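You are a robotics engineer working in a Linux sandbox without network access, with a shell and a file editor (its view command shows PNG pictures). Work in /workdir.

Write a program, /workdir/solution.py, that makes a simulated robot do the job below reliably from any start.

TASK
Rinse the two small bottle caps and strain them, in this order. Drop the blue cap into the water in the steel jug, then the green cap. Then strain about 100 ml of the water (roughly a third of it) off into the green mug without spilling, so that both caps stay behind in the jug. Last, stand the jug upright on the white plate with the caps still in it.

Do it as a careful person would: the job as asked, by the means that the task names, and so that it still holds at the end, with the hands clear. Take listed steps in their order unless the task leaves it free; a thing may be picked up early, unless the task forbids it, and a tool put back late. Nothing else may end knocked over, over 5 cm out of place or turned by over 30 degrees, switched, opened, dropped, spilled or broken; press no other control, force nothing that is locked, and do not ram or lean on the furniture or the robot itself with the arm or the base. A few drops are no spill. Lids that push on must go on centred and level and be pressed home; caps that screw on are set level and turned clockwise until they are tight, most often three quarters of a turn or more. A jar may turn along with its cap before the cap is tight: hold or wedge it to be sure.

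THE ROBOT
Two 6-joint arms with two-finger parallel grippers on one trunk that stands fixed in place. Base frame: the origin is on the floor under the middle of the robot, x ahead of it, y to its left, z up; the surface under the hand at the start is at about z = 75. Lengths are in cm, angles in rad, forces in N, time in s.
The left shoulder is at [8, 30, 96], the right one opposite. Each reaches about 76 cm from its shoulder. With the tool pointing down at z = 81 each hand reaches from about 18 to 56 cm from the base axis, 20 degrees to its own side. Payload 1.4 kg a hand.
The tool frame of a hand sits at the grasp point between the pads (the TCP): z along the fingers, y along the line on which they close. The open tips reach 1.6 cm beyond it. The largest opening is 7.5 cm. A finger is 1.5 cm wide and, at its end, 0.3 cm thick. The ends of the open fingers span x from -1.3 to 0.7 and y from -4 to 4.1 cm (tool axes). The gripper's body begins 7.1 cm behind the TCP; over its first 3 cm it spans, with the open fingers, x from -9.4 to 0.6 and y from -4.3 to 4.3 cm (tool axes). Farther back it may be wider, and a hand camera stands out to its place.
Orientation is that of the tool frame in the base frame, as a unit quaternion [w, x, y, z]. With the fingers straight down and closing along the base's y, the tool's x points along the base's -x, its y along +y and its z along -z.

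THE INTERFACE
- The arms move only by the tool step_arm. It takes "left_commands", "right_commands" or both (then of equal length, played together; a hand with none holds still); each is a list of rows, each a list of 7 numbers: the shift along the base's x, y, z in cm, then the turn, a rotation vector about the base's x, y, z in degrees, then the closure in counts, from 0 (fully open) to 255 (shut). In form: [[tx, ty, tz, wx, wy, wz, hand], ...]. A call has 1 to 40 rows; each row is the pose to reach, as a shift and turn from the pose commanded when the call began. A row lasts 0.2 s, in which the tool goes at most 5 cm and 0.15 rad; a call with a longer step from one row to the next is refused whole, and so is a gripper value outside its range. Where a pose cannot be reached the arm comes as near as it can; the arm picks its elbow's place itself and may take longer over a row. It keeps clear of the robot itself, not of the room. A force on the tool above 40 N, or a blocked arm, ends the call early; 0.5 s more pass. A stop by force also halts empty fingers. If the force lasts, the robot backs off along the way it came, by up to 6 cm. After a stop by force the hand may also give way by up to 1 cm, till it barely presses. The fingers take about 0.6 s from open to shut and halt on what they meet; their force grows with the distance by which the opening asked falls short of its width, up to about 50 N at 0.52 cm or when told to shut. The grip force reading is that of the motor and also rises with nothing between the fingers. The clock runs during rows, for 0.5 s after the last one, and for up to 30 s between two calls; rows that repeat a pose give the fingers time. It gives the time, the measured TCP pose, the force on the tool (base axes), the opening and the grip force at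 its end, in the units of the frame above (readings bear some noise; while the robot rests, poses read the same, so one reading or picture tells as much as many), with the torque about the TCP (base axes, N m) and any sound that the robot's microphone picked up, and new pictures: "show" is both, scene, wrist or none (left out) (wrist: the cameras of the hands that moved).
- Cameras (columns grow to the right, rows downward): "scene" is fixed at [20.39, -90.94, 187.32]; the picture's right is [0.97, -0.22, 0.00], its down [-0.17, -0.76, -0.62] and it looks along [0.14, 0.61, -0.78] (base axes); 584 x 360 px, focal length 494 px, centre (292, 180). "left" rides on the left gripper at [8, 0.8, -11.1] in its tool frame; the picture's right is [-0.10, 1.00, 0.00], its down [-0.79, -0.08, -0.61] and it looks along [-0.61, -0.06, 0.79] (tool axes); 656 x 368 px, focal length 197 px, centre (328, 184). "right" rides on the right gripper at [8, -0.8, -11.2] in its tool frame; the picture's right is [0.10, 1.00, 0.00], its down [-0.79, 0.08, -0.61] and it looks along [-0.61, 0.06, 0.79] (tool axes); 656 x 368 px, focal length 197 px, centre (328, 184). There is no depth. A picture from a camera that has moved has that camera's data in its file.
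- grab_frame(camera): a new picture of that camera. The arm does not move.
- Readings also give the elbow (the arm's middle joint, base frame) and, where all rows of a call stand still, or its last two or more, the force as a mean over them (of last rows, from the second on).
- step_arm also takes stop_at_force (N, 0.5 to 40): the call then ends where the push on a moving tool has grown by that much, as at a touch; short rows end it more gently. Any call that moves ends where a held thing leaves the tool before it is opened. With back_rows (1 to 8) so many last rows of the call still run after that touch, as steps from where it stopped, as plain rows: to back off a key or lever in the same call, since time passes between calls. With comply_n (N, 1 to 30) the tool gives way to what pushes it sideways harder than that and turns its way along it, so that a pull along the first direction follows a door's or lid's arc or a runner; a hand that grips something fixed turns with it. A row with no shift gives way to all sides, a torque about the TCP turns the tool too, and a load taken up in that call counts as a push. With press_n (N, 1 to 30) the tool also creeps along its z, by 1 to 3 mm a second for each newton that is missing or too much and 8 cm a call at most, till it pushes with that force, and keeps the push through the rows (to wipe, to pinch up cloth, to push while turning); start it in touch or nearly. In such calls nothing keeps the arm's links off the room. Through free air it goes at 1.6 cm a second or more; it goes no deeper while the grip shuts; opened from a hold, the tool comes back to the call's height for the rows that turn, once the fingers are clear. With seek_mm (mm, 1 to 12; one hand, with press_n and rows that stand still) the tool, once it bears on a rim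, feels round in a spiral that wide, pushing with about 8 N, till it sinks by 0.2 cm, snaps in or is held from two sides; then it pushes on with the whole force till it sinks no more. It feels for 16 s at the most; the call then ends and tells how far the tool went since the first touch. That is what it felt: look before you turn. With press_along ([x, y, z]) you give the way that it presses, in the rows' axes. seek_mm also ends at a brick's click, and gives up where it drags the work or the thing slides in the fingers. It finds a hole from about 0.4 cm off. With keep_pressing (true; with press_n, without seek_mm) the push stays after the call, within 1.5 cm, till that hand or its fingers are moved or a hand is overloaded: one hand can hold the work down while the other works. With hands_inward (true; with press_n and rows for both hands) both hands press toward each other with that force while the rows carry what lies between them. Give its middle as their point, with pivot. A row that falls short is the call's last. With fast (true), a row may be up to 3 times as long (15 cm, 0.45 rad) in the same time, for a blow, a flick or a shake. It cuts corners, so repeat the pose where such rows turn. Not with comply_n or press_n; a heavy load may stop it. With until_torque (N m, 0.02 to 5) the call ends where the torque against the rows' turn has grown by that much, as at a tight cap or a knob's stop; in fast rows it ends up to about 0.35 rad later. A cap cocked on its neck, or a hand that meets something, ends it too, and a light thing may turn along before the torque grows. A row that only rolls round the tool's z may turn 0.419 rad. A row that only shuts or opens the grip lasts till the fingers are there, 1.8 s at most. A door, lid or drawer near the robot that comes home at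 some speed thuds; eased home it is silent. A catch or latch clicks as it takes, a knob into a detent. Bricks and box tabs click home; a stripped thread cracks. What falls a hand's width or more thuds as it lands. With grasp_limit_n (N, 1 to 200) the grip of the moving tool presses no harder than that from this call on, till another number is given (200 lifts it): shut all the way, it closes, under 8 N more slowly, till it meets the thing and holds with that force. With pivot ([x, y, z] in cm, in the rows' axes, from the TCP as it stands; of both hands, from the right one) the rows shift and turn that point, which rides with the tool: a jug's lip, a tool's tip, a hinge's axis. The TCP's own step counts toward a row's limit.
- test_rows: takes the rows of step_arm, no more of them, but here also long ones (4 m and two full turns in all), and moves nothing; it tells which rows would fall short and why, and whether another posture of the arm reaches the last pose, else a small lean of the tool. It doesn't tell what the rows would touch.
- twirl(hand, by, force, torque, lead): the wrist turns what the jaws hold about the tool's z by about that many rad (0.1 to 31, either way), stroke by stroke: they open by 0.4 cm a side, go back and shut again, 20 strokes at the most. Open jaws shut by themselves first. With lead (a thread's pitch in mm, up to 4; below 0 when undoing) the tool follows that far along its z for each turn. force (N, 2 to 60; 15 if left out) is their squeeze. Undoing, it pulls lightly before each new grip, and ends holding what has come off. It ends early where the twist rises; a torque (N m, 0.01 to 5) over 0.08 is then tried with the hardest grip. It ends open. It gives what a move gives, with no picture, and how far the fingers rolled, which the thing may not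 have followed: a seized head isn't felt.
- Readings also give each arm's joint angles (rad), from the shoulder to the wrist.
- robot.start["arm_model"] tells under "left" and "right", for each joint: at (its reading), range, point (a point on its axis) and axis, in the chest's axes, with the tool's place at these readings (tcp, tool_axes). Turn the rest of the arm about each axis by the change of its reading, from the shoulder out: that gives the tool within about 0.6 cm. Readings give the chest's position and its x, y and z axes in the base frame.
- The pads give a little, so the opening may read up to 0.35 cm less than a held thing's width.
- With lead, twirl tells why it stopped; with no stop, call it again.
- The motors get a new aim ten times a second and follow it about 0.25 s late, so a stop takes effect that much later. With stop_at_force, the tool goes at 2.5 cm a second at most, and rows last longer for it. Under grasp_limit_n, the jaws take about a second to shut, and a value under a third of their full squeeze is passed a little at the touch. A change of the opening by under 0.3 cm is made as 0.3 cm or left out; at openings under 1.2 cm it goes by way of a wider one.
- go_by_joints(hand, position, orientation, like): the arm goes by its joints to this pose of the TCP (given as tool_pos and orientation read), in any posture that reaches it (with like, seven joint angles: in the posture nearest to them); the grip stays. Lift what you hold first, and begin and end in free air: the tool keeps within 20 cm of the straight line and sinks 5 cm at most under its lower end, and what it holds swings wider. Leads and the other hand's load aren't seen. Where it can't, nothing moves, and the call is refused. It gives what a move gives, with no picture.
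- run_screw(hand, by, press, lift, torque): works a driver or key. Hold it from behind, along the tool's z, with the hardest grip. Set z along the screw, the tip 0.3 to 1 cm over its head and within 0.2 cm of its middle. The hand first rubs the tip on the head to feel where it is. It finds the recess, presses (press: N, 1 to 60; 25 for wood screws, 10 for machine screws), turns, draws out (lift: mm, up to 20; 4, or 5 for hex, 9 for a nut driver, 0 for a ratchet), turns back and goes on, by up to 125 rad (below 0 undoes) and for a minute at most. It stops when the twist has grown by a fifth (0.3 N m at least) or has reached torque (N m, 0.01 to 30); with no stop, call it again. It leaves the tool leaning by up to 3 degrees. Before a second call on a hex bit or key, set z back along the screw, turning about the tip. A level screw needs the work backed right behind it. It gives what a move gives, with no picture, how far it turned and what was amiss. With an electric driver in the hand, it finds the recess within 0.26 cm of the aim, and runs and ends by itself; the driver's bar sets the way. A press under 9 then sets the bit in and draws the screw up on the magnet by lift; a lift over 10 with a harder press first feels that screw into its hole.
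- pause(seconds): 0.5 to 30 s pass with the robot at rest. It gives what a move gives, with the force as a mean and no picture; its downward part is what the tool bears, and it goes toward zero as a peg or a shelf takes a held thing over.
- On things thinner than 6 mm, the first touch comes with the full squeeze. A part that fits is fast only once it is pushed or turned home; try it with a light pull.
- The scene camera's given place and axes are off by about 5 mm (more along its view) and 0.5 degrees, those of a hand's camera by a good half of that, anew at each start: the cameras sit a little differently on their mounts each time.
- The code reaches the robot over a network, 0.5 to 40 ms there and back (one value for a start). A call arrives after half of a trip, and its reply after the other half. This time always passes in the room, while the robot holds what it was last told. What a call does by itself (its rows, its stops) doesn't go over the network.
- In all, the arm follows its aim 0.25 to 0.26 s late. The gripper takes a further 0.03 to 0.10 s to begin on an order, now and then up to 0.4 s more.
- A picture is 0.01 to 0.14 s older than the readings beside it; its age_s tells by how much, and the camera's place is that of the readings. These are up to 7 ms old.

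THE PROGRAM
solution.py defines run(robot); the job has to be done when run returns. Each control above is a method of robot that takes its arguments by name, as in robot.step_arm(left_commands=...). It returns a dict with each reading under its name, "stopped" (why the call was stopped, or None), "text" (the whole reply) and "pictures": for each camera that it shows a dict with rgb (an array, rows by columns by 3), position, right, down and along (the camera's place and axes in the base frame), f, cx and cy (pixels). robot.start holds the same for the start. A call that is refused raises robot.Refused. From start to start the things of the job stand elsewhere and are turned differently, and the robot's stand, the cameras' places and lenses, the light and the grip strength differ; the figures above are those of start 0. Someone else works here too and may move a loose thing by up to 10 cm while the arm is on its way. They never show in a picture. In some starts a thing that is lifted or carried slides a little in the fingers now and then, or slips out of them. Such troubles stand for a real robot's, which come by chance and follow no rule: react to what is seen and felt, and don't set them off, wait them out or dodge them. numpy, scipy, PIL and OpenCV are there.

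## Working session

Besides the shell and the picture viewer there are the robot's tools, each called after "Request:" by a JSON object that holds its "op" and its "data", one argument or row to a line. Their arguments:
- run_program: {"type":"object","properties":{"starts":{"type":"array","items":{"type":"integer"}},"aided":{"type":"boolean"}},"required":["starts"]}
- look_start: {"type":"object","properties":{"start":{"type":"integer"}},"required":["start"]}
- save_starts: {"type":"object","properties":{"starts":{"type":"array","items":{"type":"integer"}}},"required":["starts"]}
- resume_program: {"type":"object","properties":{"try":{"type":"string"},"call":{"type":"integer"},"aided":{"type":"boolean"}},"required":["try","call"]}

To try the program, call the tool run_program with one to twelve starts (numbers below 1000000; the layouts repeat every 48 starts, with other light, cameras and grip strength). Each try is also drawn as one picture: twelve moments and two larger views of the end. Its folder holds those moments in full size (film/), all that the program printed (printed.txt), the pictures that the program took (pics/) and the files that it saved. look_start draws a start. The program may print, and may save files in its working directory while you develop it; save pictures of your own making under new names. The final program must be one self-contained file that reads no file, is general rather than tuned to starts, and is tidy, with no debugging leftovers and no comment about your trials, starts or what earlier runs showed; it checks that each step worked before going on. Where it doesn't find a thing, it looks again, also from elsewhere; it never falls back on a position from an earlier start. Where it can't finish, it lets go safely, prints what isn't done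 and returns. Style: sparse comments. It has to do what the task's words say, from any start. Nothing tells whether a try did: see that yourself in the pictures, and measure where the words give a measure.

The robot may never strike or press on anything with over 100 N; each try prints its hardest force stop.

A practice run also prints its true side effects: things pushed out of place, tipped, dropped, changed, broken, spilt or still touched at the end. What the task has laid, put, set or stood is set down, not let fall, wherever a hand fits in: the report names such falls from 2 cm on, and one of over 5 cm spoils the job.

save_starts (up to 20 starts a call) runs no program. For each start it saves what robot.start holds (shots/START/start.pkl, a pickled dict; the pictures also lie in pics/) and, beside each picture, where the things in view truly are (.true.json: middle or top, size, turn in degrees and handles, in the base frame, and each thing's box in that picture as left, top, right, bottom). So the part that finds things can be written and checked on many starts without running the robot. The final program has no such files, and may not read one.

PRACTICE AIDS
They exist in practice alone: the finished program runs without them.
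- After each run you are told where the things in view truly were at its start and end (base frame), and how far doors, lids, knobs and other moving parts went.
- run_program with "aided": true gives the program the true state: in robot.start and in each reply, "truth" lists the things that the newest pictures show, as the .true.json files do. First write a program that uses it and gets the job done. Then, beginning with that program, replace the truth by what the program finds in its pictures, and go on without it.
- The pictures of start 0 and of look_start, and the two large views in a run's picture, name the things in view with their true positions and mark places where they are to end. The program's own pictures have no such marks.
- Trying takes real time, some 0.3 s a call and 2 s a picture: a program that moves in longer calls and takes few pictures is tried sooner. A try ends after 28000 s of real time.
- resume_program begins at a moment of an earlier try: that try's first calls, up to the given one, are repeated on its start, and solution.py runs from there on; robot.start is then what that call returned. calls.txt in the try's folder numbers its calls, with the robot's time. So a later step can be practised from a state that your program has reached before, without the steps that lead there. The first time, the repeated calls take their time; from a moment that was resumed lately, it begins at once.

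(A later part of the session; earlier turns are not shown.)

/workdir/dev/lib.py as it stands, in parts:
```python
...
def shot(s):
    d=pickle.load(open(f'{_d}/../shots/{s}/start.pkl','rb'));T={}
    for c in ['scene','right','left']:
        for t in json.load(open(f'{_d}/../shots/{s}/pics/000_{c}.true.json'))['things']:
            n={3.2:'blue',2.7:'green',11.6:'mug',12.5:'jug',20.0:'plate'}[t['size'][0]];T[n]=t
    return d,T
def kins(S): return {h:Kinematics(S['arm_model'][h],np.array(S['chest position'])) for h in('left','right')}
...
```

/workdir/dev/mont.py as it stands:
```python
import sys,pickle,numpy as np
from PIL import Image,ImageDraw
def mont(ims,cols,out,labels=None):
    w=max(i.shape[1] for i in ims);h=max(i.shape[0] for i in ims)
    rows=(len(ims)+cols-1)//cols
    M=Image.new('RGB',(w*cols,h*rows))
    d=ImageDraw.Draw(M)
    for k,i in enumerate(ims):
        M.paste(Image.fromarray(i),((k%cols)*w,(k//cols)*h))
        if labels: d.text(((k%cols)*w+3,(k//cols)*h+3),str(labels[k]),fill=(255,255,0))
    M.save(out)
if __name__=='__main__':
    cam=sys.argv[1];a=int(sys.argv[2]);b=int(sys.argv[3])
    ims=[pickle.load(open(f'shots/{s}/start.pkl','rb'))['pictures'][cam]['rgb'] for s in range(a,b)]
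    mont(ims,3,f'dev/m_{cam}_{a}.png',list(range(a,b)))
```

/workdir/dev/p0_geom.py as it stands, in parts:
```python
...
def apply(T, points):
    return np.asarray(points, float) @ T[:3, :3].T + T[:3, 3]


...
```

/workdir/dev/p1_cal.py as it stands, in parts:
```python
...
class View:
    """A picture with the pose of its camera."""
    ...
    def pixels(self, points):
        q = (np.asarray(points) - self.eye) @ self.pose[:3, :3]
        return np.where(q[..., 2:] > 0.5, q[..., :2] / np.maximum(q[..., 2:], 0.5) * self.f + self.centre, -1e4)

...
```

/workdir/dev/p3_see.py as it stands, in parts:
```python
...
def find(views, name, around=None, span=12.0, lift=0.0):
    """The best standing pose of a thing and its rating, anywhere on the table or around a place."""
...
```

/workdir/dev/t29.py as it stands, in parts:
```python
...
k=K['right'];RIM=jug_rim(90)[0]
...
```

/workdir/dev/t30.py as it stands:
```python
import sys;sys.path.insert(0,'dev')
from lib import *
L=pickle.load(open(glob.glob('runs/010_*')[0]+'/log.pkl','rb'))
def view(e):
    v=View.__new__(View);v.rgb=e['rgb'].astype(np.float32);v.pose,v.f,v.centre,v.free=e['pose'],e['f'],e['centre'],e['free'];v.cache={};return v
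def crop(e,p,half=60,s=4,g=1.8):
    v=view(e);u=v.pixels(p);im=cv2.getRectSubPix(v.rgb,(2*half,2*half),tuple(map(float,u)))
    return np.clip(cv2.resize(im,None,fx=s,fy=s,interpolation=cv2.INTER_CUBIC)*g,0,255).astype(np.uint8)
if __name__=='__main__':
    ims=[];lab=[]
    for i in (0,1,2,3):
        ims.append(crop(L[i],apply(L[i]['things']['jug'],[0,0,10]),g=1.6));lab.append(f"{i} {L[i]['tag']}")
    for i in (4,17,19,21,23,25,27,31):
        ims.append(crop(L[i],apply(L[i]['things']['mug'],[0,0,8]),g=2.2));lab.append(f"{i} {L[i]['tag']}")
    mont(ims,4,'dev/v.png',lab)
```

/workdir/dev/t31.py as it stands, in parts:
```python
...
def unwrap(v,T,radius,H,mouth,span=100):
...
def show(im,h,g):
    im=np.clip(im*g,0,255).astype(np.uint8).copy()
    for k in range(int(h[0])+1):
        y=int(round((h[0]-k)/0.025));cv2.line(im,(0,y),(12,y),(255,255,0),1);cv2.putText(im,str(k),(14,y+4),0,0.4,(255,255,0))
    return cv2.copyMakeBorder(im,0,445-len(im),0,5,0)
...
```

View /workdir/dev/v.png

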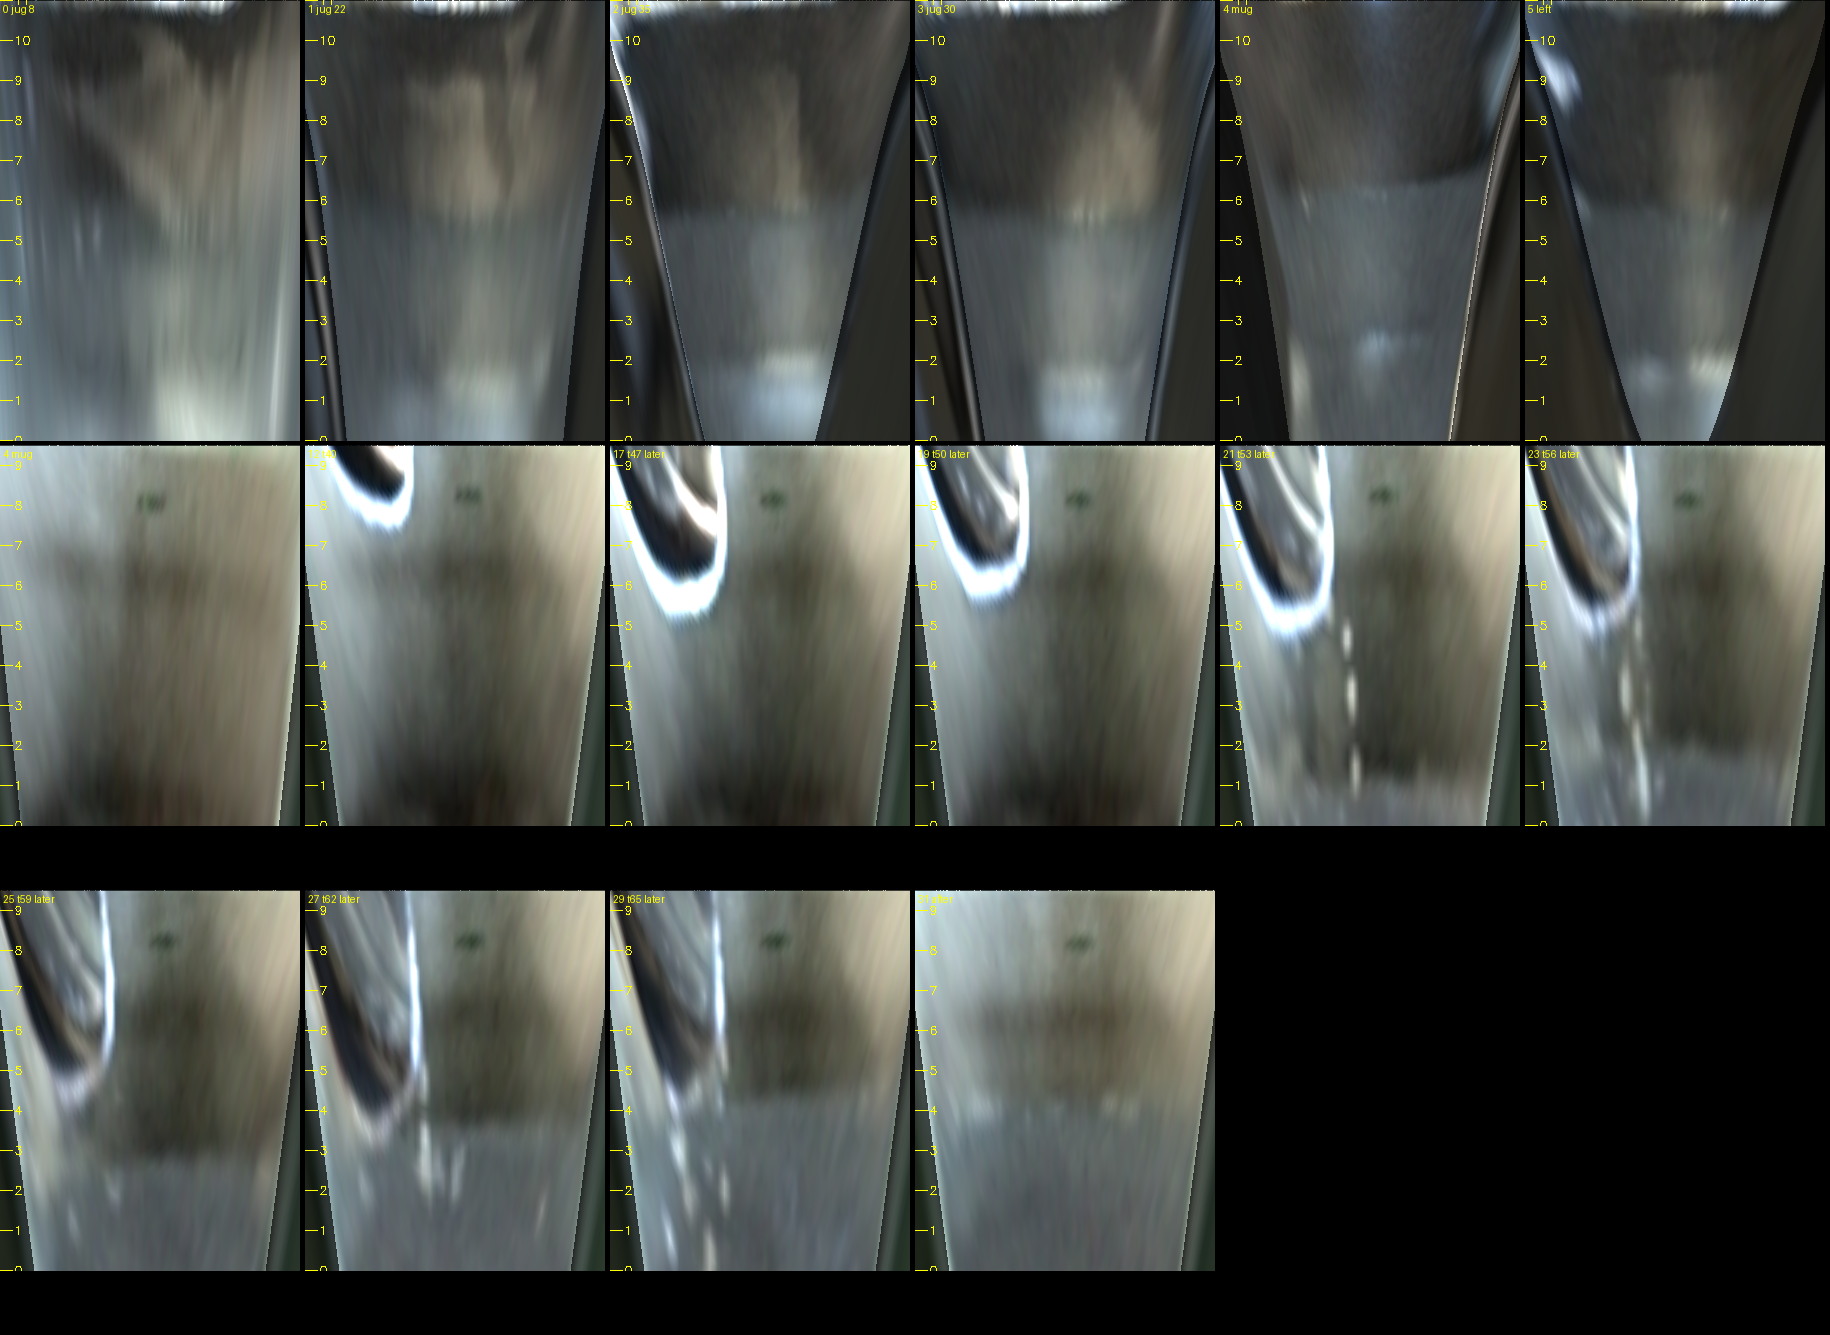

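```bash
cd /workdir; sed -n 55,75p runs/010_start6/calls.txt | cut -c1-400; ls runs/010_start6/pics | head; cat dev/t28.py dev/t29.py | head -90; python3 - <<'E'
import sys;sys.path.insert(0,'dev')
from lib import *
d,T=shot(0);k=kins(d)['right'];print(np.degrees(k.range),k.length,k.wrist,k.base,k.shoulder)
for s in range(36):
    d,T=shot(s)
    print(s,{n:(t['centre'][:2],t['yaw']) if n in('jug','mug') else t['centre'][:2] for n,t in sorted(T.items())})
E
```

```text
55 153.4 s grab_frame
56 154.3 s grab_frame
57 156.2 s step_arm
58 156.3 s grab_frame
59 158.5 s step_arm
60 159.5 s step_arm
61 161.2 s step_arm
62 161.2 s grab_frame
63 163.6 s step_arm
64 165.3 s step_arm
65 166.6 s step_arm
66 167.6 s step_arm
67 167.6 s grab_frame
68 167.6 s grab_frame
69 178.1 s pause
70 178.2 s grab_frame
71 184.1 s step_arm
72 186.3 s step_arm
73 189.4 s step_arm
74 192.7 s step_arm
75 197.5 s step_arm
059_left.json
059_left.png
061_left.json
061_left.png
064_left.json
064_left.png
066_left.json
066_left.png
069_left.json
069_left.png
import sys;sys.path.insert(0,'dev')
from lib import *
def tp(T,n):
    t=T[n];c=np.array(t['centre'])-heading(rad(t['yaw']))*(1.85 if n in('jug','mug') else 0);return standing(c,rad(t['yaw']))
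d,T=shot(0);K=kins(d)
obs=Obstacles({},np.array([[0,200,0,1.]]))
def ok(k,T,low=0.3):
    q=k.ik(T)
    if q is None or k.margin(q)<0.03:return False
    b=arm_balls(k,q,2.5)[0]
    return headroom(b)>low and obs.room(b[:-10])>1
G={}
for l,r,h in[(75,6,7.9),(55,6.5,4.8),(30,7,5.8),(15,7.4,6.2)]:G[f'e{l}']=tool_pose([r,0,h],np.pi,rad(l))
for l,r,h in[(-30,7,7.5),(-15,6.4,5.4),(0,5.7,5),(30,6.3,5.2)]:G[f'f{l}']=tool_pose([r,0,h],np.pi,rad(l),True)
if __name__=='__main__':
  for s in range(36):
    d,T=shot(s)
    if 'jug' not in T: print(s,'no jug');continue
    J=tp(T,'jug');o=[]
    for h,k in K.items():
        v=J[:3,3]-k.base;o.append('%s D%2.0f az%4.0f %-22s'%(h[0],np.hypot(*v[:2]),np.degrees(wrap(bearing(-J[:3,0])-bearing(v))),','.join(n for n,g in G.items() if ok(k,J@g) and ok(k,shifted(J@g,UP*3)))))
    D=lambda n:' '.join('%2.0f'%np.hypot(*(tp(T,n)[:2,3]-k.base[:2])) for k in K.values()) if n in T else '-'
    print('%2d'%s,*o,'mug',D('mug'),'plate',D('plate'),'yaw',T['jug']['yaw'])
import sys;sys.path.insert(0,'dev')
from lib import *
from t28 import K,ok
k=K['right'];RIM=jug_rim(90)[0]
def pour(c,az,skew,th):
    J=standing([0,0],az+np.pi+skew);J=turned(J,heading(az+np.pi/2)*th,J[:3,3])
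    P=apply(J,RIM);lip=P[np.argmax(P@heading(az)-0*P[:,2])]
    goal=np.r_[c[:2]-heading(az)[:2]*np.interp(th,rad([0,35]),[5,1.5]),np.interp(th,rad([0,35,60]),[88,88.5,87])]
    return shifted(J,goal-lip)
for l,r,h in[(55,6.5,4.8),(65,6.2,5.8),(75,6,7.9),(82,5.9,9.2)]:
    g=tool_pose([r,0,h],np.pi,rad(l))
    for sk in(0,15,25,35):
        row=[]
        for D in range(32,76,3):
            c=k.base+heading(0.4)*D
            p=[y for y in range(-120,121,10) if all(ok(k,pour(c,rad(y)+.4,rad(sk),rad(t))@g) for t in(0,35,50,64))]
            row.append('%d[%d:%d]'%(D,p[0],p[-1]) if p else '')
        print(l,sk,*row)
[[-148.  173.]
 [ -88.  118.]
 [   2.  175.]
 [ -88.   88.]
 [   2.  178.]
 [-118.  118.]] [26.4  25.23  7.4 ] [ -4.4    0.01 -16.63] [  5.99 -30.     0.  ] [ 2. 96.]
0 {'blue': [32.0, -9.8], 'green': [26.0, -30.8], 'jug': ([37.1, -21.9], -165.0), 'mug': ([43.5, -43.0], -159.0), 'plate': [66.4, -1.0]}
1 {'blue': [32.0, 4.0], 'green': [26.0, -17.0], 'jug': ([39.2, -6.4], -102.0), 'mug': ([45.1, -28.8], 120.0), 'plate': [60.8, 2.0]}
2 {'blue': [42.0, 28.9], 'green': [36.0, 7.9], 'jug': ([51.9, 13.6], -90.0), 'mug': ([55.6, -11.6], -133.0), 'plate': [68.9, 41.2]}
3 {'blue': [48.0, 15.0], 'green': [42.0, -6.0], 'jug': ([54.9, -2.9], -91.0), 'mug': ([58.3, -21.3], -120.0), 'plate': [74.4, 14.2]}
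4 {'blue': [37.0, 2.0], 'green': [31.0, -19.0], 'jug': ([45.6, -12.2], -28.0), 'mug': ([50.6, -29.5], 75.0), 'plate': [67.1, 0.7]}
5 {'blue': [32.0, 6.1], 'green': [26.0, -14.9], 'jug': ([38.3, -6.8], 172.0), 'mug': ([44.9, -29.4], -155.0), 'plate': [66.3, 6.5]}
6 {'blue': [37.0, 19.1], 'green': [31.0, -1.9], 'jug': ([42.5, 4.1], -153.0), 'mug': ([50.0, -16.6], -89.0), 'plate': [58.4, 37.9]}
7 {'blue': [37.0, 3.1], 'green': [31.0, -17.9], 'jug': ([49.2, -10.9], 26.0), 'mug': ([54.9, -33.5], -15.0), 'plate': [67.1, 12.7]}
8 {'blue': [37.0, 31.7], 'green': [31.0, 10.7], 'jug': ([46.3, 21.6], -73.0), 'mug': ([48.1, 3.0], -162.0), 'plate': [57.3, 43.2]}
9 {'blue': [27.6, 20.0], 'green': [21.6, -1.0], 'jug': ([35.3, 10.5], 175.0), 'mug': ([41.3, -9.6], -46.0), 'plate': [57.9, 17.7]}
10 {'blue': [32.0, 22.3], 'green': [26.0, 1.3], 'jug': ([40.5, 9.3], -93.0), 'mug': ([47.4, -9.6], 30.0), 'plate': [58.8, 30.9]}
11 {'blue': [28.8, 7.6], 'green': [39.5, -11.5], 'jug': ([46.0, 4.8], -38.0), 'mug': ([66.7, -11.1], 130.0), 'plate': [47.7, 31.7]}
12 {'blue': [42.0, 25.7], 'green': [36.0, 4.7], 'jug': ([49.5, 9.0], -31.0), 'mug': ([53.0, -11.5], -21.0), 'plate': [70.8, 36.3]}
13 {'blue': [43.3, 20.0], 'green': [37.3, -1.0], 'jug': ([51.9, 3.4], 110.0), 'mug': ([56.9, -12.7], -118.0), 'plate': [73.1, 29.0]}
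14 {'blue': [37.0, 27.7], 'green': [31.0, 6.7], 'jug': ([44.2, 11.9], 32.0), 'mug': ([48.4, -16.4], -139.0), 'plate': [51.2, 44.5]}
15 {'blue': [32.0, 18.1], 'green': [26.0, -2.9], 'jug': ([41.2, 3.4], 155.0), 'mug': ([47.3, -17.3], -83.0), 'plate': [57.7, 34.5]}
16 {'blue': [44.5, 15.0], 'green': [38.5, -6.0], 'jug': ([51.7, 2.2], -23.0), 'mug': ([57.0, -12.8], -7.0), 'plate': [73.8, 24.5]}
17 {'blue': [37.0, 28.8], 'green': [31.0, 7.8], 'jug': ([44.4, 12.6], 83.0), 'mug': ([49.0, -1.6], 177.0), 'plate': [54.4, 47.4]}
18 {'blue': [37.0, 7.2], 'green': [31.0, -13.8], 'jug': ([48.0, -4.9], -81.0), 'mug': ([50.7, -20.4], 134.0), 'plate': [66.5, 3.1]}
19 {'blue': [37.0, 13.4], 'green': [31.0, -7.6], 'jug': ([48.7, 1.1], -13.0), 'mug': ([53.5, -14.5], -19.0), 'plate': [61.4, 30.4]}
20 {'blue': [51.9, 10.0], 'green': [45.9, -11.0], 'jug': ([62.2, -5.7], -107.0), 'mug': ([69.5, -23.4], 32.0), 'plate': [82.8, 26.0]}
21 {'blue': [37.0, 15.8], 'green': [31.0, -5.2], 'jug': ([40.4, -12.4], 173.0), 'mug': ([48.8, -28.0], -69.0), 'plate': [55.6, 33.1]}
22 {'blue': [44.8, 15.0], 'green': [38.8, -6.0], 'jug': ([51.5, 0.5], -104.0), 'mug': ([55.2, -24.3], 129.0), 'plate': [77.0, 15.8]}
23 {'blue': [42.0, 22.6], 'green': [36.0, 1.6], 'jug': ([49.8, 12.0], -113.0), 'mug': ([57.8, -10.2], -17.0), 'plate': [74.5, 26.1]}
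24 {'blue': [37.0, 26.8], 'green': [31.0, 5.8], 'jug': ([45.8, 4.4], -176.0), 'mug': ([49.3, -11.5], -104.0), 'plate': [55.1, 38.9]}
25 {'blue': [37.0, 9.0], 'green': [31.0, -12.0], 'jug': ([45.9, -4.7], 15.0), 'mug': ([49.4, -23.3], -24.0), 'plate': [59.3, 17.2]}
26 {'blue': [40.6, 15.0], 'green': [34.6, -6.0], 'jug': ([51.5, 1.5], -32.0), 'mug': ([51.3, -17.2], 132.0), 'plate': [60.4, 24.2]}
27 {'blue': [37.0, 21.2], 'green': [31.0, 0.2], 'jug': ([49.5, 5.4], -31.0), 'mug': ([52.9, -15.9], -177.0), 'plate': [57.2, 38.5]}
28 {'blue': [40.5, 15.0], 'green': [34.5, -6.0], 'jug': ([50.0, -0.7], 56.0), 'mug': ([54.5, -18.1], 75.0), 'plate': [62.6, 30.6]}
29 {'blue': [37.0, 3.1], 'green': [31.0, -17.9], 'jug': ([45.1, -17.5], 149.0), 'mug': ([51.3, -36.9], -10.0), 'plate': [69.1, 1.3]}
30 {'blue': [54.1, 10.0], 'green': [48.1, -11.0], 'jug': ([59.8, -2.1], 109.0), 'mug': ([66.9, -26.5], -70.0), 'plate': [77.9, 7.5]}
31 {'blue': [37.0, 2.3], 'green': [31.0, -18.7], 'jug': ([47.0, -12.1], 117.0), 'mug': ([54.7, -31.4], -55.0), 'plate': [51.9, 18.5]}
32 {'blue': [39.7, 10.0], 'green': [33.7, -11.0], 'jug': ([46.1, -1.8], -119.0), 'mug': ([49.5, -25.5], 92.0), 'plate': [63.1, 23.1]}
33 {'blue': [37.0, 4.5], 'green': [31.0, -16.5], 'jug': ([44.0, -10.1], -77.0), 'mug': ([46.7, -26.4], -37.0), 'plate': [59.6, 22.6]}
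34 {'blue': [42.7, 15.0], 'green': [36.7, -6.0], 'jug': ([50.9, -3.0], 19.0), 'mug': ([56.0, -29.0], 10.0), 'plate': [72.2, 17.8]}
35 {'blue': [37.0, 23.1], 'green': [31.0, 2.1], 'jug': ([43.7, 8.3], 130.0), 'mug': ([49.3, -11.0], 35.0), 'plate': [63.1, 30.8]}
```

```bash
cd /workdir; cat > dev/t32.py <<'E'
import sys;sys.path.insert(0,'dev')
from t31 import *
e=L[30];v=view(e);M=e['things']['mug']
M,s=find([v],'mug',M[:3,3],3);print(M[:3,3],s)
ims=[crop(e,apply(M,[0,0,8]),half=37,s=6,g=1.6),show(*unwrap(v,M,lambda h:3.55+0*h,9.5,3.55),2.0)]
for s in (0,11,20,30):
    d,T=shot(s);v=View(d['pictures']['scene']);M,sc=find([v],'mug');print(M[:3,3],sc)
    im=cv2.getRectSubPix(v.rgb,(74,74),tuple(map(float,v.pixels(apply(M,[0,0,8])))))
    ims.append(np.clip(cv2.resize(im,None,fx=6,fy=6,interpolation=cv2.INTER_CUBIC)*1.4,0,255).astype(np.uint8))
ims=[cv2.copyMakeBorder(i,0,450-i.shape[0],0,450-i.shape[1],0) for i in ims]
mont(ims,3,'dev/v.png',['']*6)
E
python3 dev/t32.py; cat dev/mont.py; ls -la --time-style=full-iso runs/007_start6 runs/010_start6 | head -30; cat shots/0/pics/000_scene.true.json | head -60
```

```text
[ 49.3  -14.61  75.  ] 0.572278618812561
[ 45.64 -42.38  75.  ] 0.56678307056427
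[ 67.81 -13.5   75.  ] 0.5162371397018433
[ 69.   -24.05  75.  ] 0.5606916546821594
[ 65.97 -26.02  75.  ] 0.5765179395675659
import sys,pickle,numpy as np
from PIL import Image,ImageDraw
def mont(ims,cols,out,labels=None):
    w=max(i.shape[1] for i in ims);h=max(i.shape[0] for i in ims)
    rows=(len(ims)+cols-1)//cols
    M=Image.new('RGB',(w*cols,h*rows))
    d=ImageDraw.Draw(M)
    for k,i in enumerate(ims):
        M.paste(Image.fromarray(i),((k%cols)*w,(k//cols)*h))
        if labels: d.text(((k%cols)*w+3,(k//cols)*h+3),str(labels[k]),fill=(255,255,0))
    M.save(out)
if __name__=='__main__':
    cam=sys.argv[1];a=int(sys.argv[2]);b=int(sys.argv[3])
    ims=[pickle.load(open(f'shots/{s}/start.pkl','rb'))['pictures'][cam]['rgb'] for s in range(a,b)]
    mont(ims,3,f'dev/m_{cam}_{a}.png',list(range(a,b)))
runs/007_start6:
total 34344
drwxr-xr-x  4 agent agent     4096 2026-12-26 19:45:05.848943808 +0000 .
drwxr-xr-x 11 agent agent     4096 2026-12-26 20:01:22.244979495 +0000 ..
-rw-r--r--  1 agent agent     1532 1970-01-01 00:00:00.000000000 +0000 calls.txt
drwxr-xr-x  2 agent agent     4096 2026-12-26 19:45:05.836943808 +0000 film
-rw-r--r--  1 agent agent  1412929 1970-01-01 00:00:00.000000000 +0000 film.png
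-rw-r--r--  1 agent agent 29610978 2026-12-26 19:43:54.164941188 +0000 log.pkl
drwxr-xr-x  2 agent agent     4096 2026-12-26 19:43:53.383047773 +0000 pics
-rw-r--r--  1 agent agent     2803 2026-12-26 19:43:54.164941188 +0000 printed.txt
-rw-r--r--  1 agent agent  4064263 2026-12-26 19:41:37.696226520 +0000 s1.pkl
-rw-r--r--  1 agent agent    46146 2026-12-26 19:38:53.856991306 +0000 solution.py

runs/010_start6:
total 36092
drwxr-xr-x  4 agent agent     4096 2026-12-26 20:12:53.441004757 +0000 .
drwxr-xr-x 11 agent agent     4096 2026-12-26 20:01:22.244979495 +0000 ..
-rw-r--r--  1 agent agent     2342 1970-01-01 00:00:00.000000000 +0000 calls.txt
drwxr-xr-x  2 agent agent     4096 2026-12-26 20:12:53.433004757 +0000 film
-rw-r--r--  1 agent agent  1412289 1970-01-01 00:00:00.000000000 +0000 film.png
-rw-r--r--  1 agent agent 30825861 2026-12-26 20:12:29.649003888 +0000 log.pkl
drwxr-xr-x  2 agent agent     4096 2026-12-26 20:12:28.926523518 +0000 pics
-rw-r--r--  1 agent agent     1803 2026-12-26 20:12:29.641003887 +0000 printed.txt
-rw-r--r--  1 agent agent  4643596 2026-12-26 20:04:33.216986474 +0000 s3.pkl
-rw-r--r--  1 agent agent    47106 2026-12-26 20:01:22.252964705 +0000 solution.py
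{"time_s": 0.0, "things": [{"name": "lid", "centre": [32.0, -9.8, 75.6], "size": [3.2, 3.2, 1.3], "yaw": -90.0, "tilt": 0, "foot_top_z": [75.0, 76.3], "box": [265, 194, 276, 205]}, {"name": "steel milk jug", "centre": [37.1, -21.9, 80.5], "size": [12.5, 8.6, 11.0], "yaw": -165.0, "tilt": 0, "foot_top_z": [75.0, 86.0], "handles": [[31.2, -23.4, 82.0]], "box": [275, 195, 319, 244]}, {"name": "lid", "centre": [26.0, -30.8, 75.5], "size": [2.7, 2.7, 1.1], "yaw": -90.0, "tilt": 0, "foot_top_z": [75.0, 76.1], "box": [258, 264, 269, 275]}, {"name": "mug", "centre": [43.5, -43.0, 79.7], "size": [11.6, 7.8, 9.5], "yaw": -159.0, "tilt": 0, "foot_top_z": [75.0, 84.5], "handles": [[38.5, -44.9, 80.5]], "box": [324, 262, 370, 310]}, {"name": "side plate", "centre": [66.4, -1.0, 76.0], "size": [20.0, 19.7, 2.0], "yaw": -140.0, "tilt": 0, "foot_top_z": [75.0, 77.0], "box": [347, 129, 411, 179]}]}
```

View /workdir/dev/v.png

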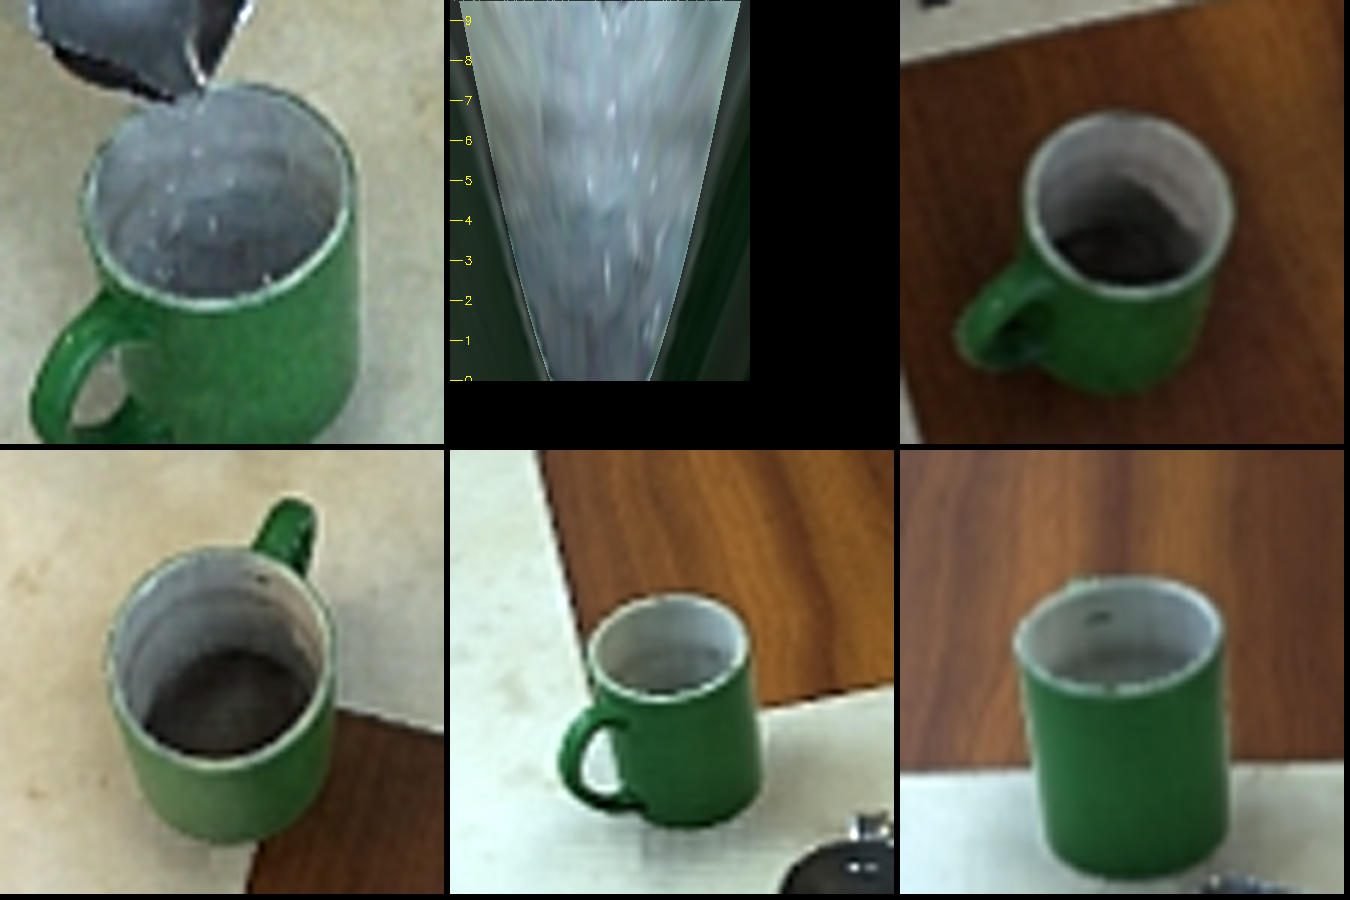

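```bash
cd /workdir; python3 - <<'E'
import sys;sys.path.insert(0,'dev')
from t30 import *
print([(i,e['tag']) for i,e in enumerate(L)])
ims=[]
for i in (7,8,9,13):
    e=L[i];ims.append(np.clip(cv2.resize(e['rgb'][:300,120:536].astype(np.float32),None,fx=2.3,fy=2.3,interpolation=cv2.INTER_CUBIC)*1.7,0,255).astype(np.uint8))
mont(ims,2,'dev/v.png',[7,8,9,13])
E
```

```text
[(0, 'jug 8'), (1, 'jug 22'), (2, 'jug 35'), (3, 'jug 30'), (4, 'mug'), (5, 'left'), (6, 'right'), (7, 'pre'), (8, 'shut'), (9, 'up'), (10, 'up'), (11, 'wait'), (12, 't40'), (13, 'right'), (14, 't44'), (15, 't44 later'), (16, 't47'), (17, 't47 later'), (18, 't50'), (19, 't50 later'), (20, 't53'), (21, 't53 later'), (22, 't56'), (23, 't56 later'), (24, 't59'), (25, 't59 later'), (26, 't62'), (27, 't62 later'), (28, 't65'), (29, 't65 later'), (30, 'scene'), (31, 'after')]
```

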